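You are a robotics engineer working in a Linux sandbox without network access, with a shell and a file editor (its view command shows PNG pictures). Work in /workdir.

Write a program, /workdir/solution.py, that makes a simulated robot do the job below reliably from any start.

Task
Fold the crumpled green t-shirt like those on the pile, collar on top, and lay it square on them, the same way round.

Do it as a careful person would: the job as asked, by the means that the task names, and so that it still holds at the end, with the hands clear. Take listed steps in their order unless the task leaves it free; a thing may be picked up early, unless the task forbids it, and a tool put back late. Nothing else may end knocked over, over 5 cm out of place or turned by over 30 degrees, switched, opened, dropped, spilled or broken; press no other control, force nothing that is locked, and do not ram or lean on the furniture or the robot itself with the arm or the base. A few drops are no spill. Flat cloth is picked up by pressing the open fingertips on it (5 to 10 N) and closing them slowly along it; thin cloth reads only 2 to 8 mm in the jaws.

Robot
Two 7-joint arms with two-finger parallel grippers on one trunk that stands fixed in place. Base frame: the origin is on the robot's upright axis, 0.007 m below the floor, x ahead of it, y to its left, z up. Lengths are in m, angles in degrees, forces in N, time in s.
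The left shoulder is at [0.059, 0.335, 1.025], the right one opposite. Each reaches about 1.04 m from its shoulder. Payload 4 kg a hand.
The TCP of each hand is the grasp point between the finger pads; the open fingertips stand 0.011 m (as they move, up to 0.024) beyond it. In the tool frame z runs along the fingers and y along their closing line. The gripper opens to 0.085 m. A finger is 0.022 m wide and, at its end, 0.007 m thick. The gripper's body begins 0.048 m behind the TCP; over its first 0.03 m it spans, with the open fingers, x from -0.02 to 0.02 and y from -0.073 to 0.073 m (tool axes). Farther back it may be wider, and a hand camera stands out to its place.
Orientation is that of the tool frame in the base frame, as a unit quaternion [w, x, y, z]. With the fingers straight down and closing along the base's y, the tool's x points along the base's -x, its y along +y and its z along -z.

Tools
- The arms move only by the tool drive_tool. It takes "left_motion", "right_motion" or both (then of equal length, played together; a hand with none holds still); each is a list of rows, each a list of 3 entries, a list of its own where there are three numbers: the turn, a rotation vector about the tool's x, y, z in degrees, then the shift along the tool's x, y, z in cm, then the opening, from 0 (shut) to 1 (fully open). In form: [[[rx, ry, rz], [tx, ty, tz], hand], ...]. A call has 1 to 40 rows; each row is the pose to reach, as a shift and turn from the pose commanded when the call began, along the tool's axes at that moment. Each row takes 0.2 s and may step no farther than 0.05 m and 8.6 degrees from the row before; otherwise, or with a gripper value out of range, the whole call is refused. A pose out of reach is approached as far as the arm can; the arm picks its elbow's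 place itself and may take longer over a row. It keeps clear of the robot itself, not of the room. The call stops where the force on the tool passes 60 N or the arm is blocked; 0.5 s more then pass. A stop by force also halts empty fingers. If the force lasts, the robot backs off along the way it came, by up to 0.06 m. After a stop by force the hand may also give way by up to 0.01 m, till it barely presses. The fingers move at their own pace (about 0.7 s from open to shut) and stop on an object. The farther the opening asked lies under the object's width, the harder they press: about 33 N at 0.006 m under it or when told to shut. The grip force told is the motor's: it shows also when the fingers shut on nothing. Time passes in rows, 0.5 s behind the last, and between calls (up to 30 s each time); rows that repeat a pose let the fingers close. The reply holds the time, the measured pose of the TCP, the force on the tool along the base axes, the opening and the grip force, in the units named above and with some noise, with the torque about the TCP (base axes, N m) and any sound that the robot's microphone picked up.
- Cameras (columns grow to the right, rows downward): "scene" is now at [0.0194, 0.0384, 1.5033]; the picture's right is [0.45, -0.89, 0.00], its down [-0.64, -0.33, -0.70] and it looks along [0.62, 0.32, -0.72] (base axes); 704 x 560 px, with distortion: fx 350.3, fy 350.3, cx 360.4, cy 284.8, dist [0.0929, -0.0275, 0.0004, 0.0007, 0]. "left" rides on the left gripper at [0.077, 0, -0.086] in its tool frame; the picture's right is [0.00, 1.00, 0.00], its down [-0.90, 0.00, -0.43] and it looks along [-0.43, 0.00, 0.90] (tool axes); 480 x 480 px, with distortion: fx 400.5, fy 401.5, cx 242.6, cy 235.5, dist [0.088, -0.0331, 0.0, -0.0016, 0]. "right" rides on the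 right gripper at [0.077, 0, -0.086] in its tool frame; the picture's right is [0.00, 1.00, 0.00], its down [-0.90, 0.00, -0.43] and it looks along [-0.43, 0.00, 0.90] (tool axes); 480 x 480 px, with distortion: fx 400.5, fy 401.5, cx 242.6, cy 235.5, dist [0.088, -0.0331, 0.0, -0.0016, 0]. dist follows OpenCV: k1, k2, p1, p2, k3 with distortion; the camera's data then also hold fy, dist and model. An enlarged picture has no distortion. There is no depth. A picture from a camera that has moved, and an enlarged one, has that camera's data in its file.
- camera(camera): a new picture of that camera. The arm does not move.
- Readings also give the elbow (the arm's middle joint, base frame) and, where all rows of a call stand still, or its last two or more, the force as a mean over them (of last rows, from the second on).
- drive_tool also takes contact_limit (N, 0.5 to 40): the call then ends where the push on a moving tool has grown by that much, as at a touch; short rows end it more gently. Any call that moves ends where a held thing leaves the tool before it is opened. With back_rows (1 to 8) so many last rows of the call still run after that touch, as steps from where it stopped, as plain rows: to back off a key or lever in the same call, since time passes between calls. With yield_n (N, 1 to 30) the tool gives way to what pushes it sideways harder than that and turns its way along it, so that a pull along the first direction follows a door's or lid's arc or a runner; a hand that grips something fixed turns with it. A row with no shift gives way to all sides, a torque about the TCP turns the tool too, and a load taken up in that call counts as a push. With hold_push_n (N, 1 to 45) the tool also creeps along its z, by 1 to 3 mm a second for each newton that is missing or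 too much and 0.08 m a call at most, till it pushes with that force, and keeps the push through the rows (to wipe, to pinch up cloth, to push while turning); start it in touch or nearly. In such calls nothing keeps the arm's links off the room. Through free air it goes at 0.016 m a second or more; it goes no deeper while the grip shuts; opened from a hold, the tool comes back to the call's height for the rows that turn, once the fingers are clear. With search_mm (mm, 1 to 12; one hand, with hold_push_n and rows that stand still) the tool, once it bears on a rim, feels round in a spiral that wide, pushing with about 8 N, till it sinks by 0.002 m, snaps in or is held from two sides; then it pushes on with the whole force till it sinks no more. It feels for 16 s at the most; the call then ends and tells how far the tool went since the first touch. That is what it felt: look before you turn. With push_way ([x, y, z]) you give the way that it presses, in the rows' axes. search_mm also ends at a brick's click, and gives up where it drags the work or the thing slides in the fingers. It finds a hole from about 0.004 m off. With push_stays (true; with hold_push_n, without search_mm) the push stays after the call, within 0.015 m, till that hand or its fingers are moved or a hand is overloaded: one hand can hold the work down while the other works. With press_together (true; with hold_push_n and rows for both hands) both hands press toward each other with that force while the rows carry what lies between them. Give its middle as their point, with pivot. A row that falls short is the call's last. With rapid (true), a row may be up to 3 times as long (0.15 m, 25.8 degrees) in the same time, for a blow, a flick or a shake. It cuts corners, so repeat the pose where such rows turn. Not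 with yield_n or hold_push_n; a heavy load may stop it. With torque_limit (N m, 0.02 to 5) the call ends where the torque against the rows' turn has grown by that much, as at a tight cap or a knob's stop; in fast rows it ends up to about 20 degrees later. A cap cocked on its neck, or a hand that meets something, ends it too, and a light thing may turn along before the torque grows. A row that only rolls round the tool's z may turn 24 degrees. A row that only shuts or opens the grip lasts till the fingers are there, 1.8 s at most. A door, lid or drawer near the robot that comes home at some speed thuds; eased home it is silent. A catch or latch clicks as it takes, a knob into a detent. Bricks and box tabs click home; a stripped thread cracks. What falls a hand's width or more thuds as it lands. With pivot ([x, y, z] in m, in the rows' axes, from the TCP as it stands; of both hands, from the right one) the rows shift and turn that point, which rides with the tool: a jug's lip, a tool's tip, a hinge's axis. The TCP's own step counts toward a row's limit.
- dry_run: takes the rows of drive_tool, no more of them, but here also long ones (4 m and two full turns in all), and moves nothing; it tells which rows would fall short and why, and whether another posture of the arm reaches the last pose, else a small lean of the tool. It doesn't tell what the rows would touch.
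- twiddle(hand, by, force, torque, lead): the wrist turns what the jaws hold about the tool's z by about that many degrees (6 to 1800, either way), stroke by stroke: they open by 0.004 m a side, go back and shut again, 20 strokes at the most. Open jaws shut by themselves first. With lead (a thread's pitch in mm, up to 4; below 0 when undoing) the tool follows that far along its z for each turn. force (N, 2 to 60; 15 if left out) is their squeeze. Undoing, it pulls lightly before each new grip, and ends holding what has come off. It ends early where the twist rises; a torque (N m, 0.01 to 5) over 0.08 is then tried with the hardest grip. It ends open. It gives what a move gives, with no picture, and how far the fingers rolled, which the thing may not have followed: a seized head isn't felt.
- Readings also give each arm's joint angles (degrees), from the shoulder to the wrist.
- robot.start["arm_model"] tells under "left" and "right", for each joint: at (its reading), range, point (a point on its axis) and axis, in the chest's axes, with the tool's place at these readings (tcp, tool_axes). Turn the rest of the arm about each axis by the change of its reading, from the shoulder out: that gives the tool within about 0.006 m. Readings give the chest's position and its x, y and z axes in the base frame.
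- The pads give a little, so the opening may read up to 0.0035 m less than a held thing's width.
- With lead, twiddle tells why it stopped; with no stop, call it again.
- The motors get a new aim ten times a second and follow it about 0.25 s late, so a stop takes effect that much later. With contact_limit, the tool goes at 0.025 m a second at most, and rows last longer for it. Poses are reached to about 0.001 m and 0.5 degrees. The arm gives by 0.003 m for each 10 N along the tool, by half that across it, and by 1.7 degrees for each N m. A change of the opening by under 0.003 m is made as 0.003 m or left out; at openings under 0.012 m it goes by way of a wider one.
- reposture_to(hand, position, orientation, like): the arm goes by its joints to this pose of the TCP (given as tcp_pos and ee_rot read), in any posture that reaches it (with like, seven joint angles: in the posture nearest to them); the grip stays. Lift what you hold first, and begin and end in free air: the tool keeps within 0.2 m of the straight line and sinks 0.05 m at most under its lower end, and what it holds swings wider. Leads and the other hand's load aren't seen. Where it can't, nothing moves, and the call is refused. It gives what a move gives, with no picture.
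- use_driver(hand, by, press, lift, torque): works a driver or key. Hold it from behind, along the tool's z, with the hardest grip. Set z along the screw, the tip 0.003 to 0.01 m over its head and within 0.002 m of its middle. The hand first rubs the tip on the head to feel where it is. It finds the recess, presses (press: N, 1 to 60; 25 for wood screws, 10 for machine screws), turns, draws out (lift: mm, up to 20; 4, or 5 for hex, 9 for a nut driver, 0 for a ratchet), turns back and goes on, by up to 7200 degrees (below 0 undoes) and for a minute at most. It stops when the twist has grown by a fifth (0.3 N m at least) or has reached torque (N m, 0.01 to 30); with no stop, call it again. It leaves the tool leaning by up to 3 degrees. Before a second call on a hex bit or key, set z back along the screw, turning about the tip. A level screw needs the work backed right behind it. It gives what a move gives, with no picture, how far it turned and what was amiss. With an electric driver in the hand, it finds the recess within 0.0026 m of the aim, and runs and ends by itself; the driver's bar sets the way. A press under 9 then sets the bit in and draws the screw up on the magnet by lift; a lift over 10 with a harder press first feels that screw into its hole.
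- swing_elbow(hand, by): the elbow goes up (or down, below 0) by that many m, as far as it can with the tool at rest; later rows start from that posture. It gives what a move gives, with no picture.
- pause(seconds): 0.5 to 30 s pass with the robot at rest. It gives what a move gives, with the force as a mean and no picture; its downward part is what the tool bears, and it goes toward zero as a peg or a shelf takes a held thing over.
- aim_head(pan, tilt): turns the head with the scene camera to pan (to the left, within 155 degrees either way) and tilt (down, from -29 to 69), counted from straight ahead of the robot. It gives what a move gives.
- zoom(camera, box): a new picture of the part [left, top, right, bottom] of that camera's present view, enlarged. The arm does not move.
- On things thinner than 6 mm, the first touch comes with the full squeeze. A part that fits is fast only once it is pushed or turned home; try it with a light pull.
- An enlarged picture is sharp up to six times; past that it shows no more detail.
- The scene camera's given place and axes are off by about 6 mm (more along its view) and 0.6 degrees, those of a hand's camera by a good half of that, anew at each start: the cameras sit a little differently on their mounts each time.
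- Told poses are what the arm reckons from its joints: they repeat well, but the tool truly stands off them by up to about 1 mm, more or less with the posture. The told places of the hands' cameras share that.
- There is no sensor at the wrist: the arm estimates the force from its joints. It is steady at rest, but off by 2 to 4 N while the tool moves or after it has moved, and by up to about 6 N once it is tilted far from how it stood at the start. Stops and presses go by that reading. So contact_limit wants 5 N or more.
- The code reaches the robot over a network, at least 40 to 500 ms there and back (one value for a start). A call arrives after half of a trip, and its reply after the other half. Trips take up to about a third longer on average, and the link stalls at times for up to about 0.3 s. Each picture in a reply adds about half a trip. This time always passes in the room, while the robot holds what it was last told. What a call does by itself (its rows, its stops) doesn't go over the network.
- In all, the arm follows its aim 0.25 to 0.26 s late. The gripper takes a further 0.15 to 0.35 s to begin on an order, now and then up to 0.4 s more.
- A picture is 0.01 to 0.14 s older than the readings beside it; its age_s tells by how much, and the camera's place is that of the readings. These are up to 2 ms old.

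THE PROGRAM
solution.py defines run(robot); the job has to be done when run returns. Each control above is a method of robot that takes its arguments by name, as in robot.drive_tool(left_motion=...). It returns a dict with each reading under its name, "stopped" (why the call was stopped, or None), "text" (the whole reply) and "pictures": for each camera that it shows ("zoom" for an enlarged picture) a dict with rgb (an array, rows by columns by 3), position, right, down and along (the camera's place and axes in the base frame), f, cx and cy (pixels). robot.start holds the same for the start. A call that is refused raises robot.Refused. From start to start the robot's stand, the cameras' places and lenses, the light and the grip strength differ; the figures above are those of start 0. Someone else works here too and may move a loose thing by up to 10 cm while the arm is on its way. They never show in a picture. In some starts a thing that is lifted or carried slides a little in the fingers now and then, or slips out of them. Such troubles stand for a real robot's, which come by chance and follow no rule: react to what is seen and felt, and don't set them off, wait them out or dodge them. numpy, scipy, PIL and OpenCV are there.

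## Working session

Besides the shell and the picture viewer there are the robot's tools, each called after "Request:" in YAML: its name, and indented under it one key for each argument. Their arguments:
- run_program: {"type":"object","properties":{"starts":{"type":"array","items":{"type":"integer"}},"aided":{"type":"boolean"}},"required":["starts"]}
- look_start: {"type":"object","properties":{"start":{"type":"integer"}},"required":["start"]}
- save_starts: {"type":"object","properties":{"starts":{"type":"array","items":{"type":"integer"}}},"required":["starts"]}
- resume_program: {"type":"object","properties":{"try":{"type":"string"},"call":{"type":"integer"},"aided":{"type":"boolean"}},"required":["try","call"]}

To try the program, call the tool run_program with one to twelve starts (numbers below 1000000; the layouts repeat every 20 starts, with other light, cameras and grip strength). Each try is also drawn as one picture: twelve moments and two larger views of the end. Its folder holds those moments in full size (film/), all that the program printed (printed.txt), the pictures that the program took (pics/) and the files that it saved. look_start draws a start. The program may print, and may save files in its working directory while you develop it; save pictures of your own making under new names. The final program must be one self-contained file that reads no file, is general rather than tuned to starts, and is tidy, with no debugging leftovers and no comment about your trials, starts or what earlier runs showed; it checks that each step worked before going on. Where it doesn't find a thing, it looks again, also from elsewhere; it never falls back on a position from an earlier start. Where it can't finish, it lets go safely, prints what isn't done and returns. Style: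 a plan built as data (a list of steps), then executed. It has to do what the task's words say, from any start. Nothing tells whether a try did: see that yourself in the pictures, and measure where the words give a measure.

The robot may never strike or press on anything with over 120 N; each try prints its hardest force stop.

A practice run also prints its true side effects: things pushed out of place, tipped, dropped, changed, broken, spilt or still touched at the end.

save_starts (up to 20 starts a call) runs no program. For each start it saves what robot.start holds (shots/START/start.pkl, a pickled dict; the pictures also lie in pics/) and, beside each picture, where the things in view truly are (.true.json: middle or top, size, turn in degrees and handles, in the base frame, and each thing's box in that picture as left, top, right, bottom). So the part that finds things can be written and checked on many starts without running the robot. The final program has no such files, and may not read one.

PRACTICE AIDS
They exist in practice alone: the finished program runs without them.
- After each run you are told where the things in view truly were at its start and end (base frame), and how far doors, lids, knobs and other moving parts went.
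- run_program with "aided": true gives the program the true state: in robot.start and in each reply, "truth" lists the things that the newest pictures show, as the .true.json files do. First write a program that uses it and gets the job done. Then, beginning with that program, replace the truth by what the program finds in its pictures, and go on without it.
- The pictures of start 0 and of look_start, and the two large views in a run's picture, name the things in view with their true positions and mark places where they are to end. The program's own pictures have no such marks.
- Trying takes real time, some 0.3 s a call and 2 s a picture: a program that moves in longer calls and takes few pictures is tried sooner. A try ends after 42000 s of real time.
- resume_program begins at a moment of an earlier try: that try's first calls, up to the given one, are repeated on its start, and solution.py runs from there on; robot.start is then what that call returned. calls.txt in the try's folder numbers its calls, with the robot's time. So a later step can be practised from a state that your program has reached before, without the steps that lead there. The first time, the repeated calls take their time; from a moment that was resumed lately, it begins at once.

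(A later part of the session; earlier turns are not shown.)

```bash
cd /workdir; sed -n 520,1000p solution.py
```

```text
            i, j = np.nonzero(np.abs(wrap(differences - angle)) < 14)
            cells = np.clip(np.int32((points[i] - turned(own[j], angle) - low) / cell + 0.5), 0, size - 1)
            votes = np.bincount(cells @ [size, 1], minlength=size * size).reshape(size, size)
            votes = cv2.GaussianBlur(np.float32(votes), (3, 3), 0.7)
            peaks = votes * (votes >= cv2.dilate(votes, np.ones((5, 5))))
            centres += [low + cell * np.array(divmod(k, size)) for k in np.argpartition(-peaks.ravel(), 3)[:3]]
        centres, angles = self.settle(points, facing, np.array(centres), np.repeat(angles, 3))
        outside, _, agree = self.compare(turned(points - centres[:, None], -angles[:, None]),
                                         turned(facing, -angles[:, None]), 0.007)
        flanks = centres[:, None, None, None] + turned(self.loop[self.flanks], angles[:, None, None, None])
        gaps, index = cKDTree(outline).query(flanks)
        alike = np.sum(normals(outline, 3)[index] * turned(self.normals[self.flanks], angles[:, None, None, None]), -1)
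        corners = np.exp(-0.5 * (gaps / 0.009) ** 2 + 6 * (alike - 1)).mean(-1).min(-1).sum(-1)
        scores = 0.008 * (agree.sum(1) - np.clip((outside - 0.012) / 0.05, 0, 1).sum(1)) + 0.1 * corners
        if expected is not None:
            astray = norm(centres + turned(MIDDLE, angles) - expected.world(MIDDLE))
            scores = scores + 0.2 * (astray < 0.08) * (np.abs(wrap(angles - expected.angle)) < 20)
        best = np.argmax(scores)
        return Match(Rect(centres[best], wrap(angles[best]), None), scores[best])

    def near(self, outline, frame, spot, reach=0.08):
        """The frame that fits the outline best around one spot of the pattern."""
        weights = np.exp(-0.5 * (norm(frame.local(outline) - spot) / reach) ** 2)
        centres, angles = self.settle(outline, normals(outline, 3), frame.centre[None], np.array([frame.angle]),
                                      weights)
        return Rect(centres[0], angles[0], None)


def both_sides(*points):
    return np.array([point * flip for point in points for flip in (1.0, MIRROR)])


SHIRT = Pattern(PATTERN, both_sides(NECK, SLEEVE, CUFF, ARMPIT, HEM))


# ---------------------------------------------------------------- arms

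ARM_AXIS = {"left": np.array([0.06, 0.33]), "right": np.array([0.06, -0.33])}
SHOULDER_Z = 1.025
UPPER_ARM, FOREARM, WRIST_TO_TIP = 0.4208, 0.3143, 0.3335
TIP_BEYOND_TCP = 0.024
CAMERA_FROM_TIP = np.array([0.077, 0.0, -0.11])
FULL_GAP = 0.085
WRIST_NEAR, WRIST_FAR, WRIST_BEND, WRIST_ROLL = 0.29, 0.718, 108.0, 140.0
OUT_OF_REACH = 500.0

# tip: the end of the shut fingers. heading: where the camera's side points. lean: the way and
# the angle by which the fingers point off the vertical. gap: the opening in m.
Pose = namedtuple("Pose", "tip heading lean gap")


def finger_axis(lean):
    angle = np.radians(norm(lean))
    return at(unit(lean) * np.sin(angle)[..., None], -np.cos(angle))


def tool_turn(pose):
    return (Rotation.from_rotvec([pose.lean[1], -pose.lean[0], 0.0], degrees=True)
            * Rotation.from_euler("xz", [180.0, pose.heading], degrees=True))


def pose_of(tip, turn, gap):
    axis = turn.apply(UP)
    lean = unit(axis[:2]) * np.degrees(np.arccos(np.clip(-axis[2], -1, 1)))
    upright = Rotation.from_rotvec([lean[1], -lean[0], 0.0], degrees=True).inv() * turn
    return Pose(tip, float(bearing(upright.apply([1.0, 0, 0]))), lean, gap)


def corner_drop(pose):
    """How far the lowest corner of leaning fingers lies under the middle of their end."""
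    return 0.011 * np.sin(np.radians(norm(pose.lean)))


def azimuth(hand, xy):
    """The direction of the arm's plane when its hand is over xy."""
    return bearing(np.asarray(xy)[..., :2] - ARM_AXIS[hand])


def arm_shape(hand, tip, lean):
    """Elbow and wrist with the elbow up, the wrist's distance from the shoulder and its bend."""
    axis = finger_axis(lean)
    wrist = tip - WRIST_TO_TIP * axis
    shoulder = at(ARM_AXIS[hand], SHOULDER_Z)
    out = wrist - shoulder
    span = norm(out)
    rise = np.arccos(np.clip((UPPER_ARM ** 2 + span ** 2 - FOREARM ** 2) / (2 * UPPER_ARM * span), -1, 1))
    slope = np.arctan2(out[..., 2], norm(out[..., :2])) + rise
    elbow = shoulder + UPPER_ARM * at(unit(out[..., :2]) * np.cos(slope)[..., None], np.sin(slope))
    bend = np.degrees(np.arccos(np.clip(np.sum(unit(wrist - elbow) * axis, -1), -1, 1)))
    return elbow, wrist, span, bend


def strain(hand, tip, lean):
    """By how many m a pose lies outside what the arm does with ease."""
    _, _, span, bend = arm_shape(hand, tip, lean)
    return (np.maximum(span - WRIST_FAR, 0) + np.maximum(WRIST_NEAR - span, 0)
            + 0.004 * np.maximum(bend - WRIST_BEND, 0))


def within_reach(hand, pose):
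    """The pose with the least added lean that lets the arm reach it."""
    if strain(hand, pose.tip, pose.lean) == 0:
        return pose
    extra = np.arange(-60.0, 105.0, 0.5)
    leans = pose.lean + extra[:, None] * toward(azimuth(hand, pose.tip))
    return pose._replace(lean=leans[np.argmin(strain(hand, pose.tip, leans) + 3e-4 * np.abs(extra))])


@lru_cache(maxsize=None)
def least_leans(z, most):
    """By distance in cm and by the lean's angle to the arm's plane in 5 degree steps: the least lean that reaches."""
    radii, leans = np.arange(0.0, 1.2, 0.01)[:, None], np.arange(0.0, most + 1, 3.0)
    tips = at(ARM_AXIS["left"] + radii[..., None, None] * toward(0.0), z)
    fine = strain("left", tips, leans[:, None] * toward(np.arange(0.0, 91, 5))[:, None]) == 0
    return np.where(fine.any(-1) & (radii > 0.3), leans[fine.argmax(-1)], OUT_OF_REACH)


def lean_needed(hand, xy, z, off=0.0, most=96):
    """The lean that reaching over xy at height z takes, if it is `off` degrees out of the arm's plane."""
    radius = np.minimum(np.int32(norm(np.asarray(xy)[..., :2] - ARM_AXIS[hand]) * 100 + 1), 119)
    return least_leans(round(float(z), 2), most)[radius, np.int32(off / 5 + 0.5)]


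# Balls (x, y, z from the tip in the tool's axes, and radius) that cover gripper, cameras and wrist.
HAND_BALLS = np.array([[0, 0, -0.015, 0.02], [0, 0, -0.05, 0.03], [0, 0.025, -0.09, 0.035],
                       [0, -0.025, -0.09, 0.035], [0, 0, -0.14, 0.045], [0.077, 0, -0.115, 0.025],
                       [-0.05, 0, -0.13, 0.03], [0.055, 0.02, -0.185, 0.035], [0.055, -0.02, -0.185, 0.035],
                       [0, 0, -0.2, 0.042], [0, 0, -0.26, 0.045], [0, 0, -0.33, 0.06]])
BODY_RADII = np.r_[HAND_BALLS[:, 3], np.full(12, 0.065)]


def body_balls(hand, pose):
    """The middles of the balls that cover hand and arm."""
    elbow, wrist, _, _ = arm_shape(hand, pose.tip, pose.lean)
    links = np.vstack([np.linspace(at(ARM_AXIS[hand], SHOULDER_Z), elbow, 6), np.linspace(elbow, wrist, 6)])
    return np.vstack([pose.tip + tool_turn(pose).apply(HAND_BALLS[:, :3]), links])


def clearance(poses):
    """The free space between the two arms."""
    a, b = (body_balls(hand, poses[hand]) for hand in HANDS)
    return float(np.min(norm(a[:, None] - b) - BODY_RADII[:, None] - BODY_RADII))


def outward(xy):
    """The direction halfway between those of the two arms."""
    return (azimuth("left", xy) + azimuth("right", xy)) / 2


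def kept_apart(poses):
    """Both poses in reach, with the wrists leaned away from each other as far as the arms need."""
    poses = {hand: within_reach(hand, pose) for hand, pose in poses.items()}
    for _ in range(7):
        if not -0.08 < clearance(poses) < 0.028:
            break
        poses = max(({**poses, hand: within_reach(hand, pose._replace(lean=pose.lean + step))}
                     for hand, pose in poses.items()
                     for step in 8 * toward(bearing(poses[OTHER[hand]].tip - pose.tip) + np.array([-60, 0, 60]))),
                    key=clearance)
    return poses


def between(hand, start, end, share, swing):
    """A pose on the way from one to another: straight, or swung round the arm's upright axis."""
    tip = start.tip + share * (end.tip - start.tip)
    if swing:
        a, b = start.tip[:2] - ARM_AXIS[hand], end.tip[:2] - ARM_AXIS[hand]
        angle, radius = bearing(a) + share * (bearing(b) - bearing(a)), norm(a) + share * (norm(b) - norm(a))
        tip = at(ARM_AXIS[hand] + radius * toward(angle), tip[2])
    first, last = (azimuth(hand, p.tip) + wrap(p.heading - azimuth(hand, p.tip)) for p in (start, end))
    lean = sum(weight * turned(p.lean, azimuth(hand, tip) - azimuth(hand, p.tip))
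               for weight, p in ((1 - share, start), (share, end)))
    return Pose(tip, first + share * (last - first), lean, end.gap)


def part_way(start, end, share):
    return {hand: within_reach(hand, between(hand, start[hand], end[hand], share, False)) for hand in HANDS}


def eased(legs):
    """The legs, with one more put in wherever the arms would come close on the way from one to the next."""
    more = legs[:1]
    for start, end in zip(legs, legs[1:]):
        middle = part_way(start, end, 0.5)
        more += [{**end, **kept_apart(middle)}, end] if clearance(middle) < 0.016 else [end]
    return more


def stay_apart(legs):
    """Whether the arms also keep clear of each other on the way from each of the legs to the next."""
    return all(clearance(part_way(start, end, share)) > 0.007
               for start, end in zip(legs, legs[1:]) for share in (0.2, 0.4, 0.6, 0.8))


def shifted(pose, by, **changes):
    return pose._replace(tip=pose.tip + by, **changes)


def park_pose(hand):
    tip = at(ARM_AXIS[hand] + 0.4 * toward(62.0 * SIDE[hand]), 1.03)
    return Pose(tip, float(azimuth(hand, tip)), np.zeros(2), 0.05)


class Arms:
    """Moves the hands through poses given in the base frame."""

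    def __init__(self, robot):
        self.robot = robot
        self.state = robot.start
        self.pose = {hand: self.measured(hand, FULL_GAP) for hand in HANDS}

    def call(self, control, **arguments):
        reply = getattr(self.robot, control)(**arguments)
        if "left_tcp_pos" in reply:
            self.state = reply
        return reply

    def measured(self, hand, gap):
        w, x, y, z = self.state[hand + "_ee_rot"]
        turn = Rotation.from_quat([x, y, z, w])
        return pose_of(self.state[hand + "_tcp_pos"] + TIP_BEYOND_TCP * turn.apply(UP), turn, gap)

    def locate(self, *hands):
        """Takes the measured place of the fingertips as the one that later moves start from."""
        for hand in hands:
            self.pose[hand] = self.pose[hand]._replace(tip=self.measured(hand, 0.0).tip)

    def width(self, hand):
        return self.state[hand + "_width"]

    def force(self, hand):
        return np.array(self.state[hand + "_wrist_force"], float)

    def rows(self, legs, speed, swing):
        """Poses 0.2 s apart along legs, each leg a dict of the poses that it ends in."""
        hands = [hand for hand in HANDS if any(hand in leg for leg in legs)]
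        now, rows = {hand: self.pose[hand] for hand in hands}, []
        for leg in legs:
            goal = {hand: leg.get(hand, now[hand]) for hand in hands}
            pace = leg.get("speed", speed)

            def on_way(share):
                return {hand: within_reach(hand, between(hand, now[hand], goal[hand], share, swing))
                        for hand in hands}

            shares = np.linspace(0, 1, 13)
            marks = [on_way(share) for share in shares]
            effort = np.zeros(len(shares) - 1) + 1e-6
            for hand in hands:
                turns = Rotation.concatenate([tool_turn(mark[hand]) for mark in marks])
                angles = np.degrees((turns[:-1].inv() * turns[1:]).magnitude())
                steps = norm(np.diff([mark[hand].tip for mark in marks], axis=0))
                effort = np.maximum.reduce([effort, steps / (0.2 * pace), angles / max(6.5, 28 * pace)])
            run = np.r_[0, np.cumsum(effort)]
            count = max(int(np.ceil(run[-1])), leg.get("rows", 1))
            rows += [on_way(share) for share in np.interp(np.linspace(0, run[-1], count + 1)[1:], run, shares)]
            now = goal
        return rows

    def least_clearance(self, rows):
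        return min(clearance({**self.pose, **row}) for row in rows[::-2])

    def move(self, *legs, speed=0.22, swing=False, **options):
        """Runs the legs; tells whether a touch that was asked for ended them."""
        rows = self.rows(legs, speed, swing)
        if self.least_clearance(rows) < min(0.002, clearance(self.pose) - 0.005):
            raise Setback("the arms would be in each other's way")
        for first in range(0, len(rows), 40):
            part, motions, rapid = rows[first:first + 40], {}, False
            for hand in part[0]:
                poses = [self.pose[hand]] + [row[hand] for row in part]
                turns = Rotation.concatenate([tool_turn(pose) for pose in poses])
                places = [pose.tip for pose in poses] - TIP_BEYOND_TCP * turns.apply(UP)
                tcp, turn = places[0], turns[0]
                rapid |= bool(norm(np.diff(places, axis=0)).max() > 0.0495
                              or np.degrees((turns[:-1].inv() * turns[1:]).magnitude()).max() > 8.4)
                spins = (turn.inv() * turns[1:]).as_rotvec(degrees=True).tolist()
                shifts = (100 * turn.inv().apply(places[1:] - tcp)).tolist()
                motions[hand + "_motion"] = [[spin, shift, min(float(row[hand].gap / FULL_GAP), 1.0)]
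                                             for spin, shift, row in zip(spins, shifts, part)]
            stopped = self.call("drive_tool", **motions, **options, **({"rapid": True} if rapid else {}))["stopped"]
            for hand, pose in part[-1].items():
                reached = self.measured(hand, pose.gap)
                astray = np.degrees((tool_turn(pose).inv() * tool_turn(reached)).magnitude())
                short = (norm(reached.tip - pose.tip) > 0.012 or astray > 4) and norm(self.force(hand)) < 8
                self.pose[hand] = reached if stopped or short else pose
            if stopped and "contact_limit" not in options:
                raise Setback("a move was stopped: " + stopped)
            if stopped:
                return True
        return False

    def straighten(self, hand):
        """Parks an arm with the elbow up and the wrist in the middle of its range."""
        pose = park_pose(hand)
        x, y, z, w = (float(v) for v in tool_turn(pose).as_quat())
        self.call("reposture_to", hand=hand, position=(pose.tip + TIP_BEYOND_TCP * UP).tolist(),
                  orientation=[w, x, y, z], like=[-SIDE[hand] * pose.heading, 13, 0, 90, 0, 77, 0])
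        self.pose[hand] = self.measured(hand, self.pose[hand].gap)


# ---------------------------------------------------------------- planning what two hands carry

FREE, CARRY, DRAPE, GENTLE = 0.5, 0.24, 0.17, 0.1  # speeds in m/s
PINCH_GAP = 0.04
HANGING = 0.54  # held this high by any point, the shirt is clear of the table
STEEPEST = 51  # the greatest lean at which the fingers still pinch flat cloth
SQUARELY, ROUGHLY, ANY_WAY = 24, 72, 90  # by how many degrees a pinch may be turned from the line between the hands

# order: the hands on the first and the second spot.
Grip = namedtuple("Grip", "cost order poses")
# A way of laying cloth down, in a frame of its own. way: the two held points at each stage, with their heights
# over the table. cover: where the cloth ends. tilt: how far the fingers lean toward the cloth at the end.
# later: roughly how awkward the next step is, for an array of frames. fits: whether it can be done, for one frame.
Lay = namedtuple("Lay", "way cover speed tilt later fits", defaults=(None, lambda frame: True))
Carry = namedtuple("Carry", "grip legs frame lay")
Lane = namedtuple("Lane", "cost start end")


def drape_way(held, trail, length, drag, end=0.011):
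    """Stages that lay hanging cloth down foot first; it comes to lie along `trail` from the two held points."""
    stages = ((length + drag + 0.01, length + 0.025), (drag + 0.03, end + 0.02), (0.0, end))
    return np.array([at(held + trail * back, height) for back, height in stages])


def skew(pairs):
    """By what angle pairs of points, the left hand's first, are turned from lying side by side before the robot."""
    return np.abs(wrap(bearing(pairs[..., 0, :] - pairs[..., 1, :]) - outward(pairs.mean(-2)) - 90))


def skew_cost(pairs):
    """How awkward it is for the arms that one hand stands behind the other."""
    angle = skew(pairs)
    return (0.002 * angle ** 2 + 0.7 * np.maximum(angle - 55, 0)) * 0.35 / norm(pairs[..., 0, :] - pairs[..., 1, :])


def swing_to(grip, pair):
    """By how much the hands turn together from a grip to a pair of points."""
    first, second = (grip.poses[hand].tip for hand in grip.order)
    return wrap(bearing(pair[..., 0, :] - pair[..., 1, :]) - bearing(first - second))


class Planner:
    """Chooses grips, and places to lay cloth down, on a table at height z with the pile on it."""

    def __init__(self, table, z, pile, pile_top):
        self.table, self.z, self.pile, self.pile_top = table, z, pile, pile_top

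    def room(self, xy, overhang=0.0):
        """How far points keep from the table's edge and from the pile."""
        return np.minimum(self.table.depth(xy) + overhang, -self.pile.depth(xy))

    def lay_room(self, lay, frames, overhang=0.0):
        """The same for the cloth of a lay and the hands at its end, in each of many frames."""
        rim = hull(lay.cover)
        facing = turned(unit(np.roll(rim, -1, 0) - rim), -90.0)
        corners = turned(self.pile.corners() - frames.centre[..., None, :], -np.asarray(frames.angle)[..., None])
        return np.minimum.reduce([self.room(frames.each(rim), overhang).min(-1),
                                  (corners @ facing.T - np.sum(rim * facing, -1)).max(-1).min(-1),
                                  -self.pile.depth(frames.each(np.vstack(lay.way[-2:]))).max(-1) - 0.04])

    def pile_gap(self, balls):
        """The free space between the pile and the balls that cover an arm."""
        beside, above = np.maximum(-self.pile.depth(balls), 0), np.maximum(balls[..., 2] - self.pile_top, 0)
        return (np.hypot(beside, above) - BODY_RADII).min(-1)

    def lane(self, hand):
        """The best free stretch along which a hand can trail the shirt, so that both hands reach its foot."""
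        ends, other = Grid(self.table, 0.02).points().reshape(-1, 1, 1, 2), OTHER[hand]
        back, lengths = -SIDE[hand] * toward(np.arange(30.0, 151, 5))[:, None], np.array([0.58, 0.53, 0.48])
        starts, feet, parked = ends + lengths[:, None] * back, ends + 0.45 * back, park_pose(other).tip[:2]
        cost = (500 * (lengths[0] - lengths) + lean_needed(hand, ends, self.z) + lean_needed(other, feet, self.z)
                + 0.4 * lean_needed(hand, starts, self.z + HANGING + 0.08, most=90)
                + 0.2 * lean_needed(hand, feet, self.z, most=STEEPEST))
        for weight, wanted, space in ((3000, 0.1, self.room(ends)), (3000, 0.11, self.room((ends + feet) / 2)),
                                      (3000, 0.15, self.room(feet)), (3000, 0.24, norm(starts - parked)),
                                      (600, 0.33, norm(feet - parked)), (600, 0.48, norm(ends - ARM_AXIS[hand])),
                                      (600, 0.44, norm(feet - ARM_AXIS[other])), (300, 0.12, self.table.depth(starts))):
            cost = cost + weight * np.maximum(wanted - space, 0)
        best = np.unravel_index(np.argmin(cost), cost.shape)
        return Lane(cost[best], starts[best], ends[best[0], 0, 0])

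    def pinch_poses(self, hand, spot, line, play, gap):
        """Poses that put both fingertips on a spot and shut them across `line`, give or take `play` degrees.

        There is one list, easiest first, for each way round that the hand can stand."""
        arm, tip = float(azimuth(hand, spot)), at(spot, self.z)
        leans = np.arange(-27.0, STEEPEST + 1, 3.0)
        if play == ANY_WAY:
            ways = [[(roll, 0.0) for roll in (0.0, -35.0, 35.0, -70.0, 70.0)]]
        else:
            ways = [[(wrap(line - arm + back) + askew, askew) for askew in range(-play, play + 1, 12)]
                    for back in (0, 180)]
        lists = []
        for rolls in ways:
            found = []
            for roll, askew in rolls:
                heading = arm + roll
                fine = leans[(strain(hand, tip, leans[:, None] * toward(heading)) == 0) & (abs(roll) < WRIST_ROLL)]
                cost = 0.1 * abs(roll) + 1.3 * abs(askew)
                found += [(cost + abs(lean), Pose(tip, heading, lean * toward(heading), gap))
                          for lean in fine[(fine - min(fine, key=abs, default=0.0)) % 9 == 0]]
            lists.append(sorted(found, key=lambda option: option[0])[:12])
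        return [found for found in lists if found]

    def grips(self, spots, play, gap=PINCH_GAP, orders=(HANDS, HANDS[::-1])):
        """The different ways in which the two hands can pinch two spots with the arms apart, easiest first."""
        line, grips = float(bearing(spots[1] - spots[0])), []
        for order in orders:
            stances = [self.pinch_poses(hand, spot, line, play, gap) for hand, spot in zip(order, spots)]
            for options in product(*stances):
                a, b = (np.array([body_balls(hand, pose) for _, pose in own]) for hand, own in zip(order, options))
                space = (norm(a[:, None, :, None] - b[:, None]) - BODY_RADII[:, None] - BODY_RADII).min((2, 3))
                space = np.minimum(space, np.minimum.outer(self.pile_gap(a), self.pile_gap(b)) + 0.012)
                costs = np.add.outer(*([cost for cost, _ in own] for own in options))
                costs += 600 * np.maximum(0.04 - space, 0)
                i, j = np.unravel_index(np.argmin(costs + OUT_OF_REACH * (space < 0.015)), costs.shape)
                if space[i, j] >= 0.015:
                    grips.append(Grip(costs[i, j], order, dict(zip(order, (options[0][i][1], options[1][j][1])))))
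        return sorted(grips, key=lambda grip: grip.cost)

    def grip_costs(self, pairs, play):
        """Roughly how awkward pairs of spots are to pinch, the first of each by the left hand."""
        line, cost = bearing(pairs[..., 0, :] - pairs[..., 1, :]), skew_cost(pairs)
        for k, hand in enumerate(HANDS):
            spot = pairs[..., k, :] + 0.02 * unit(pairs[..., k, :] - ARM_AXIS[hand])
            off = np.abs(wrap(line - azimuth(hand, spot), 180.0)) * (play != ANY_WAY)
            cost = cost + np.min([lean_needed(hand, spot, self.z, np.maximum(off - askew, 0), STEEPEST) + 1.3 * askew
                                  for askew in range(0, play, 18)], 0)
        return cost

    def lay_costs(self, order, lay, frames):
        """How awkward a lay is in each of many frames."""
        room = self.lay_room(lay, frames)
        cost = 400 * np.maximum(0.05 - room, 0) + 8000 * np.maximum(0.015 - room, 0) + lay.later(frames)
        ways = np.stack([frames.each(lay.way[:, order.index(hand)]) for hand in HANDS], -2)
        for k, hand in enumerate(HANDS):
            cost = cost + 300 * np.maximum(0.42 - norm(ways[..., k, :] - ARM_AXIS[hand]).min(-1), 0)
            for stage, height in enumerate(lay.way[:, k, 2]):
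                weight, most = (0.7, STEEPEST) if height < 0.08 else (0.25, 96)
                cost = cost + weight * lean_needed(hand, ways[..., stage, k, :], self.z + height, most=most)
        return cost + skew_cost(ways[..., [0, -1], :, :]).sum(-1)

    def leg(self, order, tips, headings, leans, speed):
        """A leg to two points with the arms apart; None if they can't get there."""
        poses = kept_apart({hand: Pose(*parts, 0.0) for hand, *parts in zip(order, tips, headings, leans)})
        if clearance(poses) > 0.013 and all(self.can_take(hand, pose) for hand, pose in poses.items()):
            return {**poses, "speed": speed}
        return None

    def lay_legs(self, order, headings, lay, frame):
        way = at(frame.world(lay.way[..., :2]), self.z + lay.way[..., 2])
        tilt, legs = lay.tilt * unit((way[-2] - way[-1]).mean(0)[:2]), []
        for stage in reversed(range(len(way))):
            legs.insert(0, self.leg(order, way[stage], headings, [tilt * (stage >= len(way) - 2)] * 2, lay.speed))
            if legs[0] is None:
                return None
        for leg, hand in product(legs[-2:], HANDS):
            leg[hand] = shifted(leg[hand], corner_drop(leg[hand]) * UP)
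        return eased(legs)

    def legs(self, grip, rise, lay, frame):
        """From a grip up by `rise`, over with the hands turning as one, and along the lay; None if the arms can't."""
        start, headings, leans, _ = (np.array(part) for part in zip(*(grip.poses[hand] for hand in grip.order)))
        goal = at(frame.world(lay.way[0, :, :2]), self.z + lay.way[0, :, 2])
        swing = swing_to(grip, goal)
        laying = self.lay_legs(grip.order, headings + swing, lay, frame)
        if laying is None:
            return None
        while norm(rise[:2]) > 0.01 and any(lean_needed(hand, tip, tip[2]) > 70
                                            for hand, tip in zip(grip.order, start + rise)):
            rise = rise * [0.6, 0.6, 1.0]
        marks = [(start + 0.15 * rise, 0.0, GENTLE), (start + rise, 0.0, CARRY)]
        for share, speed in ((0.25, CARRY), (0.5, CARRY), (0.7, CARRY), (0.88, DRAPE)):
            middle = (1 - share) * (start.mean(0) + rise) + share * goal.mean(0)
            span = (1 - share) * norm(start[0] - start[1]) + share * norm(goal[0, :2] - goal[1, :2])
            half = at(span / 2 * toward(bearing(start[0] - start[1]) + share * swing), 0.0)
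            marks.append(([middle + half, middle - half], share, speed))
        lifting = [self.leg(grip.order, tips, headings + share * swing, (1 - share) * turned(leans, share * swing),
                            speed) for tips, share, speed in marks]
        settling = [{**laying[0], "speed": 0.06}, {**laying[0], "rows": 2}]
```

```bash
cd /workdir; sed -n 1000,1460p solution.py
```

```text
        settling = [{**laying[0], "speed": 0.06}, {**laying[0], "rows": 2}]
        return lifting + settling + laying[1:] if all(lifting) and stay_apart(lifting + laying) else None

    def can_take(self, hand, pose):
        balls, roll = body_balls(hand, pose), pose.heading - azimuth(hand, pose.tip)
        return (strain(hand, pose.tip, pose.lean) < 0.002 and abs(roll) < WRIST_ROLL + 5
                and (balls[:, 2] - BODY_RADII)[2:].min() > self.z + 0.004 and self.pile_gap(balls) > 0)

    def carry(self, grips, rise, lays):
        """The grip, the place and the legs that do one of the lays with most ease; None if none can be done."""
        places = Grid(self.table, 0.025).points().reshape(-1, 2)
        farther = np.maximum(*(norm(places - axis) for axis in ARM_AXIS.values()))
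        places, trials = places[(self.room(places) > 0.02) & (farther < 1.2)], []
        for order, lay in product(sorted({grip.order for grip in grips}), lays):
            turns = np.arange(-80.0, 105.0, 8.0) + 90.0 * SIDE[order[0]] - bearing(np.subtract(*lay.way[0]))
            origins = places[:, None] - turned(lay.way[-1, :, :2].mean(0), turns)
            costs = self.lay_costs(order, lay, Rect(origins, turns, None))
            ends = origins[:, :, None, None] + turned(lay.way[[0, -1], :, :2], turns[:, None, None])
            for grip in (grip for grip in grips if grip.order == order):
                swing = swing_to(grip, ends)
                rolls = [np.abs(grip.poses[hand].heading + swing - azimuth(hand, ends[..., k, :]))
                         for k, hand in enumerate(order)]
                turning = 0.06 * np.abs(swing) + 3 * np.maximum(np.maximum(*rolls) - WRIST_ROLL + 15, 0)
                trials.append((grip, lay, origins, turns, costs + grip.cost + turning.max(-1)))
        for _ in range(60 if trials else 0):
            grip, lay, origins, turns, costs = min(trials, key=lambda trial: trial[-1].min())
            i, j = np.unravel_index(np.argmin(costs), costs.shape)
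            frame = Rect(origins[i, j], turns[j], None)
            legs = self.lay_room(lay, frame, overhang=0.02) > 0 and self.legs(grip, rise, lay, frame)
            if legs and lay.fits(frame):
                return Carry(grip, legs, frame, lay)
            costs[norm(places - places[i]) < 0.07, j] += OUT_OF_REACH
            costs[:, max(j - 1, 0):j + 2] += 4
        return None


# ---------------------------------------------------------------- the workplace and basic skills

USUAL_TABLE_HEIGHT = 0.75
FOLDED_HEIGHT = 0.03
PRINT_SAG = 0.008  # how far the print of the pile's top shirt lies under the height at which that is felt
PILE_RIM = 0.004  # how far the rounded edges of the pile's shirts reach beyond the rectangle fitted to them
PINCH_PUSH, SLIDE_PUSH = 6.5, 15.0
SOME_CLOTH, TWO_LAYERS, FOUR_LAYERS = 0.0016, 0.0024, 0.0046  # the least that a pinch of each reads in the jaws


def tip_shortening(gap):
    """How much less far open fingers reach than shut ones."""
    return 0.0572 * (1 - np.sqrt(1 - (max(gap / 2 - 0.005, 0) / 0.0572) ** 2))


def upright_pose(hand, xy, z, gap):
    return Pose(at(xy, z), float(azimuth(hand, xy)), np.zeros(2), gap)


def easy_pose(hand, xy, z, gap=PINCH_GAP):
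    return within_reach(hand, upright_pose(hand, xy, z, gap))


def nearer_hand(*places):
    return min(HANDS, key=lambda hand: max(norm(place - ARM_AXIS[hand]) for place in places))


class Bench:
    """The table with the pile on it, and what the hands can do there."""

    def __init__(self, robot):
        self.arms = Arms(robot)
        self.fix = np.zeros(6)
        self.z = USUAL_TABLE_HEIGHT
        self.wide = self.table = self.pile = self.top_shirt = self.pile_top = None

    def planner(self, pile=None):
        return Planner(self.table, self.z, pile or self.pile, self.pile_top)

    # -- looking

    def zoom(self, points, margin=6):
        uv = View(self.wide, self.fix).pixels(points)
        size = np.array(self.wide["rgb"].shape[1::-1])
        box = np.r_[np.clip(uv.min(0) - margin, 0, size - 40), np.clip(uv.max(0) + margin, 40, size)]
        return self.arms.call("zoom", camera="scene", box=[int(v) for v in box])["pictures"]["zoom"]

    def pile_shadow(self, view):
        """The part of the table that the pile hides."""
        rim = self.pile._replace(half=self.pile.half + 0.02).corners()
        return hull(np.vstack([rim, view.relevel(rim, self.pile_top, self.z)]))

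    def search(self, area):
        """The largest piece of green cloth in an area, apart from the pile; None if there is none."""
        view = View(self.zoom(at(area.corners(), self.z)), self.fix)
        return find_cloth(view, Grid(area, 0.0015), self.z, self.pile_shadow(view))

    def search_table(self):
        return self.search(self.table._replace(half=self.table.half + 0.03))

    def look(self, around):
        """The shirt, seen closely where it is expected and else on the whole table."""
        spots = self.table.local(around)
        low, high = spots.min(0) - 0.06, spots.max(0) + 0.06
        sight = self.search(Rect(self.table.world((low + high) / 2), self.table.angle, (high - low) / 2))
        if sight is None or sight.mask[2:-2, 2:-2].sum() < sight.mask.sum():
            sight = self.search_table()
        if sight is None:
            raise Setback("the shirt is not to be seen on the table")
        return sight

    def scan_pile(self):
        """Looks at the pile with a hand's camera from three places side by side, as nearly above it as an arm gets."""
        target = at(self.top_shirt.centre, self.pile_top + FOLDED_HEIGHT)
        for lean, hand in product(range(15, 66, 5), HANDS):
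            way = toward(azimuth(hand, target))
            pose = Pose(target - 0.42 * finger_axis((lean - 15) * way), float(bearing(way)), lean * way, FULL_GAP)
            pose = shifted(pose, -tool_turn(pose).apply(CAMERA_FROM_TIP))
            if strain(hand, pose.tip, pose.lean) == 0:
                break
        poses, views = [shifted(pose, at(aside * turned(way, 90.0), 0.0)) for aside in (-0.07, 0.0, 0.07)], []
        self.go({hand: poses[0]})
        for pose in poses:
            self.arms.move({hand: pose}, {"rows": 2})
            views.append(View(self.arms.call("camera", camera=hand)["pictures"][hand]))
        self.park()
        return Scan(views, self.top_shirt, self.pile_top)

    def find_pile(self, near, load=0.0):
        """Looks where the pile lies; `load` is how much higher it has grown.

        Where loose cloth spoils its silhouette, the print on top tells its place."""
        top = self.pile_top + load
        for reach in (0.26, 0.5):
            grid = Grid(Rect(near, self.table.angle, np.full(2, reach)), 0.0015)
            view = View(self.zoom(at(near + reach * toward(np.arange(0.0, 360, 30)), top)), self.fix)
            image = view.from_above(grid, top)
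            found = patches(green_mask(image), 0.02 / grid.cell ** 2)
            if not found:
                continue
            mask = min(found, key=lambda patch: norm(grid.points()[patch].mean(0) - near))
            loop, lettering = grid.outline(mask, 0.003), find_lettering(grid, image, mask)
            seen, miss = track_stack(view, loop, self.z, top, self.pile or fit_stack(view, loop, self.z, top))
            chest = shows_whole(lettering) and Rect(view.relevel(lettering.frame.centre, top, top - PRINT_SAG),
                                                    lettering.frame.angle, seen.half)
            if miss < 0.008:
                self.pile = self.top_shirt = seen
                if chest:
                    self.top_shirt = chest._replace(angle=(seen.angle + way_round(chest.angle, seen.angle)) / 2)
                return
            if self.pile and chest and norm(chest.centre - near) < 0.05:
                self.pile = self.top_shirt = chest._replace(angle=way_round(chest.angle, self.pile.angle))
                return
        raise Setback("the pile cannot be made out")

    # -- getting to know the place

    def green_things(self):
        """The outlines of the two largest green things in view, the squarer one last."""
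        self.wide = self.arms.call("camera", camera="scene")["pictures"]["scene"]
        grid = Grid(Rect(np.array([0.7, 0.0]), 0.0, np.array([0.6, 1.1])), 0.004)
        image = View(self.wide).from_above(grid, self.z + 0.02)
        masks = patches(ndimage.binary_fill_holes(green_mask(image)), 0.015 / grid.cell ** 2)[:2]
        loops = [grid.outline(mask) for mask in masks]
        return sorted(loops, key=lambda loop: signed_area(loop) / np.prod(bounding_rect(loop).half))

    def survey(self):
        """Finds heap, pile and table, feels their heights and trues the camera on the fingertips."""
        for hand in HANDS:
            self.arms.straighten(hand)
        for pan in (None, 0, 35, -35):
            if pan is not None:
                self.arms.call("aim_head", pan=pan, tilt=45)
            things = self.green_things()
            if len(things) == 2:
                break
        else:
            raise GiveUp("the crumpled shirt and the pile were not both found")
        heap, pile = (loop.mean(0) for loop in things)
        self.table = find_table(View(self.wide), self.z, heap)
        spots = Grid(self.table, 0.02).points().reshape(-1, 2)
        spots = spots[(self.table.depth(spots) > 0.07) & (cKDTree(np.vstack(things)).query(spots)[0] > 0.09)]
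        poses = {}
        for hand in HANDS:
            wish = heap + (0.1 + 0.25 * SIDE[hand] * np.sign((heap - pile)[1])) * unit(heap - pile)
            cost = lean_needed(hand, spots, self.z) + 60 * norm(spots - wish) + 30 * norm(spots)
            poses[hand] = easy_pose(hand, spots[np.argmin(cost)], self.z + 0.04, gap=0.0)
        self.arms.move({hand: shifted(pose, 0.12 * UP) for hand, pose in poses.items()}, poses, speed=FREE, swing=True)
        heights = np.array([self.feel_height(hand) for hand in HANDS])
        self.z = float(heights[heights < heights.min() + 0.004].mean())
        self.true_camera()
        self.table = find_table(View(self.wide, self.fix), self.z, heap)
        self.park()
        self.pile, self.pile_top = None, self.z + 0.04
        self.find_pile(pile)
        pile, hand = self.pile.centre, nearer_hand(self.pile.centre)
        self.go({hand: easy_pose(hand, pile + 0.03 * unit(ARM_AXIS[hand] - pile), self.z + 0.09, gap=0.0)})
        self.pile, self.pile_top = None, self.feel_height(hand)
        self.park()
        if self.pile_top < self.z + 0.01:
            raise Setback("the fingers missed the pile")
        self.find_pile(pile)

    def feel_height(self, hand):
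        arms = self.arms
        if not arms.move({hand: shifted(arms.pose[hand], -0.16 * UP)}, speed=0.025, contact_limit=6):
            raise GiveUp("no surface was felt under the fingers")
        touch = arms.pose[hand]
        arms.move({hand: shifted(touch, 0.02 * UP)}, {"rows": 2})
        return touch.tip[2] - corner_drop(touch)

    def true_camera(self):
        """Corrects the scene camera's told mount by where it sees the shut fingers just over the table."""
        arms = self.arms
        for needed in (2, 2, 1, 1):
            sightings = []
            for hand in HANDS:
                pose = arms.measured(hand, 0.0)
                picture = self.zoom(pose.tip[None], 45)
                pixel = find_fingertip(View(picture), pose.tip, tool_turn(pose))
                if pixel is not None:
                    sightings.append((picture, pose.tip, pixel))
            fix = camera_fix(sightings)
            if fix is not None and len(sightings) >= needed:
                self.fix = fix
                return
            out = {hand: unit(pose.tip[:2]) for hand, pose in arms.pose.items()}
            arms.move({hand: shifted(pose, at(0.02 * out[hand], 0.005), lean=pose.lean + 8 * out[hand])
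                       for hand, pose in arms.pose.items()}, {"rows": 2})
        raise GiveUp("the fingertips could not be seen to true the camera")

    # -- moving

    def raised(self, pose):
        return shifted(pose, max(self.z + 0.125 - pose.tip[2], 0.0) * UP)

    def go(self, poses):
        """Takes empty hands to poses, over everything on the table; one after the other where they would meet."""
        def above(own):
            own = {hand: self.raised(own[hand]) for hand in poses}
            return kept_apart(own) if len(own) == 2 else own

        up, over, down = above(self.arms.pose), above(poses), {**poses, "speed": CARRY}
        ways = [[over]] + [[{hand: over[hand]} for hand in order if hand in over] for order in (HANDS, HANDS[::-1])]
        for way in ways:
            if self.arms.least_clearance(self.arms.rows([up, *way, down], FREE, True)) > 0.008:
                break
        self.arms.move(up, *way, down, speed=FREE, swing=True)

    def park(self, *hands):
        away = {hand: park_pose(hand) for hand in hands or HANDS}
        away = {hand: pose for hand, pose in away.items() if norm(pose.tip - self.arms.pose[hand].tip) > 0.03}
        if away:
            self.go(away)

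    # -- handling cloth

    def pinch(self, poses, inside, thickness=0.003, least=None):
        """Presses the open fingertips on the cloth and shuts them along it.

        A hand that then holds less than its `least` width tries again, nearer to `inside`."""
        arms, least = self.arms, least or dict.fromkeys(HANDS, SOME_CLOTH)
        for attempt in range(3):
            level = {hand: shifted(pose, corner_drop(pose) * UP + tip_shortening(pose.gap) * finger_axis(pose.lean))
                     for hand, pose in poses.items()}
            hover = {hand: shifted(pose, (0.015 + 2 * thickness) * UP) for hand, pose in level.items()}
            if attempt:
                arms.move({hand: arms.pose[hand]._replace(gap=pose.gap) for hand, pose in poses.items()}, hover,
                          speed=GENTLE)
            else:
                self.go(hover)
            arms.locate(*poses)
            touch = {hand: shifted(pose, (thickness - 0.001) * UP) for hand, pose in level.items()}
            arms.move(touch, speed=0.04)
            arms.move({**touch, "rows": 2}, {hand: pose._replace(gap=0.0) for hand, pose in touch.items()},
                      hold_push_n=PINCH_PUSH)
            arms.locate(*poses)
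            if max(arms.width(hand) for hand in poses) > 0.02:
                arms.move({hand: arms.pose[hand]._replace(gap=0.0) for hand in poses})
            steps = {hand: 0.01 if arms.width(hand) < SOME_CLOTH else 0.004 for hand in poses}
            poses = {hand: shifted(pose, at(steps[hand] * unit(inside - pose.tip[:2]), 0.0))
                     for hand, pose in poses.items() if arms.width(hand) < least[hand]}
            if not poses:
                return
        raise Setback("the fingers get too little cloth")

    def let_go(self, *hands, away=np.zeros(2)):
        opened = {hand: shifted(self.arms.pose[hand], 0.001 * UP, gap=0.025) for hand in hands}
        self.arms.move({**opened, "rows": 3},
                       {**{hand: shifted(pose, at(0.3 * away, 0.002)) for hand, pose in opened.items()}, "rows": 2},
                       {hand: shifted(pose, at(away, 0.03)) for hand, pose in opened.items()}, speed=GENTLE)

    def carry(self, sight, plan, thickness=0.003, least=(SOME_CLOTH, SOME_CLOTH)):
        """Pinches the shirt with both hands, lays it down as planned and takes the hands away."""
        self.pinch({hand: pose for hand, pose in plan.grip.poses.items() if pose.gap > 0}, sight.outline.mean(0),
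                   thickness, dict(zip(plan.grip.order, least)))
        self.arms.move(*plan.legs[:7])
        self.arms.move(*plan.legs[7:])
        onward = turned(np.subtract(*plan.lay.way[[-1, -2], 1, :2]), plan.frame.angle)
        self.let_go(*HANDS, away=0.035 * unit(onward))
        self.park()

    def trail(self, hand, shakes=0):
        """Lifts what one hand holds till it hangs free, shakes it and lays it down along a lane, which it returns."""
        def leg(xy, height, speed=CARRY):
            return {hand: upright_pose(hand, xy, self.z + height, 0.0), "speed": speed}

        now, (_, start, end) = self.arms.pose[hand], self.planner().lane(hand)
        lift = [{hand: shifted(now, 0.04 * UP), "speed": GENTLE}]
        if self.pile.depth(now.tip) > -0.1:
            lift.append(leg(now.tip, HANGING + 0.03))
        shake = [leg(start, HANGING + 0.08, 0.65), leg(start, HANGING - 0.05, 0.65)] * shakes
        self.arms.move(*lift, leg(start, HANGING, 0.33), *shake[:-1], leg(start, HANGING - 0.02, 0.5), {"rows": 2},
                       leg(end, 0.03))
        return start, end

    def set_aside(self, hand):
        """Lays what one hand holds on the freest part of the table and lets go."""
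        self.trail(hand)
        self.let_go(hand)
        self.park()

    def free_hands(self):
        """Puts down whatever the hands still hold and takes them away."""
        arms = self.arms
        holding = [hand for hand in HANDS if arms.pose[hand].gap == 0 and 0.0008 < arms.width(hand) < 0.02]
        for hand in HANDS:
            arms.pose[hand] = arms.measured(hand, 0.0 if hand in holding else max(arms.width(hand), 0.025))
        high = [hand for hand in holding if arms.pose[hand].tip[2] > self.z + 0.07][-1:]
        rest = [hand for hand in HANDS if hand not in high]
        self.let_go(*rest)
        self.park(*rest)
        for hand in high:
            self.set_aside(hand)

    def press_down(self, spots):
        """Presses the shirt on the pile down at some spots."""
        hand = nearer_hand(*spots)
        poses = [easy_pose(hand, spot, self.pile_top + 0.065, gap=0.0) for spot in spots]
        self.go({hand: poses[0]})
        for pose in poses:
            low = within_reach(hand, shifted(pose, -0.075 * UP))
            self.arms.move({hand: pose}, {hand: shifted(low, 0.035 * UP)}, speed=GENTLE)
            self.arms.move({hand: low}, speed=0.025, contact_limit=7)
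            self.arms.move({hand: pose}, speed=GENTLE)
        self.park()

    # -- shifting the pile

    def slide_pile(self, goal):
        """Draws the pile toward a place and turn with the shut fingers pressed on its top, ahead of its middle."""
        arms, shift = self.arms, goal.centre - self.pile.centre
        spots = [pile.world(0.048 * turned(unit(shift), -goal.angle)) for pile in (self.pile, goal)]
        hand = nearer_hand(*spots)
        start, end = (easy_pose(hand, xy, self.pile_top, gap=0.0) for xy in spots)
        heel = 0.008 * unit(start.lean)
        start, end = (within_reach(hand, shifted(pose, at(heel, corner_drop(pose) + 0.002), heading=start.heading))
                      for pose in (start, end))
        self.go({hand: shifted(start, 0.02 * UP)})
        arms.locate(hand)
        arms.move({hand: start}, speed=0.04)
        down = tool_turn(start).inv().apply(-UP).tolist()
        arms.move({hand: start, "rows": 6}, hold_push_n=PINCH_PUSH, push_way=down)
        arms.move({hand: start, "rows": 5}, {hand: end}, speed=max(0.05, norm(shift) / 6.5),
                  hold_push_n=SLIDE_PUSH, push_way=down)
        arms.locate(hand)
        arms.move({hand: shifted(arms.pose[hand], 0.03 * UP, gap=0.025)}, speed=GENTLE)
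        self.park()
        self.find_pile(goal.centre)

    def pushing_poses(self, contact, normal, height):
        """Poses that touch only the foot of a stack's side, whose inward normal is given, with the height of the touch.

        Where both fingers can touch, they are open; else they are shut."""
        ends = np.array([[x, y, -back] for wide, thick, back in FINGER_BLOCKS
                         for x in (-wide, wide) for y in (-thick, thick)])
        for lean, aside, roll in product(range(20, 57, 6), range(-75, 76, 15), range(0, 360, 30)):
            gap = FULL_GAP if aside == 0 and roll % 180 == 0 else 0.0
            pose = Pose(None, bearing(normal) + aside + roll, lean * turned(normal, aside), gap)
            turn = tool_turn(pose)
            corners = turn.apply(ends - tip_shortening(gap) * UP)
            first = corners[np.argmax(corners[:, :2] @ normal - 0.01 * corners[:, 2])]
            tip = at(contact - first[:2] * (gap == 0) - (first[:2] @ normal) * normal * (gap > 0),
                     self.z + 0.003 - corners[:, 2].min())
            balls = tip + turn.apply(HAND_BALLS[1:, :3]) - at(contact, self.z + height)
            space = norm(np.maximum(np.column_stack([-balls[:, :2] @ normal, balls[:, 2]]), 0)) - HAND_BALLS[1:, 3]
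            if gap > 0 or space.min() > -0.004:
                yield pose._replace(tip=tip), tip[2] + first[2] - self.z

    def push_pile(self, goal, load):
        """Pushes the pile by its lowest shirt toward a place and turn. Shut fingers do so only for a short stroke."""
        pile, planner = self.pile, self.planner()
        shift = goal.centre - pile.centre
        quarter = round(float(wrap(bearing(shift) - goal.angle)) / 90)
        normal = toward(goal.angle + 90 * quarter)
        way = turned(normal, np.clip(wrap(bearing(shift) - bearing(normal)), -15, 15))
        length = shift @ normal / (way @ normal)
        contact = pile.centre - (pile.half[quarter % 2] - 0.004) / (way @ toward(pile.angle + 90 * quarter)) * way
        steering = at(turned(way, -90.0) * np.clip(0.002 * wrap(goal.angle - pile.angle), -0.03, 0.03), 0.0)
        options = []
        for (pose, touch), hand in product(self.pushing_poses(contact, normal, self.pile_top + load - self.z), HANDS):
            arm = azimuth(hand, contact)
            pose = shifted(pose, steering * (pose.gap == 0), heading=arm + wrap(pose.heading - arm))
            travel = np.linspace(-0.035, length if pose.gap else min(length, 0.07), 50)
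            in_reach = strain(hand, pose.tip + at(np.outer(travel, way), 0.0), pose.lean) < 0.002
            stroke = max(travel[in_reach], default=0.0)
            if stroke > 0.008 and planner.can_take(hand, shifted(pose, at(travel[0] * way, 0.0))):
                gain = (min(stroke, 0.09) + 0.01 * (pose.gap > 0)
                        - 5 * abs(touch - 0.011) - 2e-5 * abs(pose.heading - arm))
                options.append((gain, hand, pose, stroke))
        if not options:
            return False
        _, hand, pose, stroke = max(options, key=lambda option: option[0])
        self.go({hand: shifted(pose, at(-0.035 * way, 0.02))})
        self.arms.locate(hand)
        legs = [{hand: shifted(pose, at(far * way, 0.0))} for far in (-0.035, stroke, stroke - 0.035)]
        self.arms.move(*legs, speed=0.07)
        self.park()
        self.find_pile(pile.centre + stroke * way, load)
        return True


# ---------------------------------------------------------------- holds and folds

# Places of the pattern by which the shirt is lifted, each with the way out of the cloth there.
SHOULDER_WAY = toward(32.0)
UPPER_SLEEVE = (np.array([-0.093, 0.2]), SHOULDER_WAY)
SHOULDER = (np.array([-0.071, 0.165]), SHOULDER_WAY)
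SLEEVE_TIP = (SLEEVE, toward(78.0))
HEM_CORNER = (HEM, toward(135.0))
WAIST, WAIST_GAP = np.array([-0.215, 0.14]), 0.03
CREASE = np.array([[-0.05, 0.095], [-0.21, 0.095]])
# The outline of the shirt with its lower half folded under.
DOUBLED = both_sides(*np.array([[-0.225, 0.16], [-0.204, 0.19], [-0.12, 0.24], [-0.01, 0.16], [0, 0], [-0.225, 0]]))
LUMP, THICKEST = 0.034, 0.045  # heights of the folded shirt from which it is pressed down, and folded anew
# The hands' way till the shirt's far side lies on the pile: distance from the pile's far edge and height over it,
# and how far the hand at the stiffer waist goes ahead.
FAR_FOLD = ((0.16, 0.34, 0), (0.15, 0.325, 0), (0.085, 0.25, 0), (0.016, 0.24, 0), (-0.07, 0.15, 0.005),
            (-0.06, 0.145, 0.005))

# place: the spot in the pattern's frame. miss: how far the cloth's edge there lies from the pattern's.
Spot = namedtuple("Spot", "xy place miss")
# A line along which the doubled shirt is lifted. along: the two spots' x in the frame of the finished fold.
Crease = namedtuple("Crease", "spots along side")


def hold_spot(sight, frame, hold, flip):
    """Where to pinch the shirt for one of the holds."""
    point, way = (part * flip for part in hold)
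    local = SHIRT.near(sight.outline, frame, point)
    if hold[1] is SHOULDER_WAY:
        rim = sight.outline[np.argmin(norm(sight.outline - local.world(point)))]
        stretch = point + np.linspace(-0.03, 0.03, 5)[:, None] * turned(way, 90.0)
        miss = 0.5 * norm(rim - frame.world(point)) + 1.5 * sight.gaps(local.world(stretch)).mean()
    else:
        rim = sight.outline[np.argmin(norm(sight.outline - local.world(point + 0.08 * way)))]
        miss = norm(rim - frame.world(point))
    return Spot(sight.inward(rim, 0.016), point - 0.016 * way, miss)


def hold_choices(sight, frame):
    """Kinds of two-handed holds with their spots, and what speaks against each besides the misses."""
    flips = (1.0, MIRROR)
    tips, hems = ([hold_spot(sight, frame, hold, flip) for flip in flips] for hold in (SLEEVE_TIP, HEM_CORNER))
    tops = []
```

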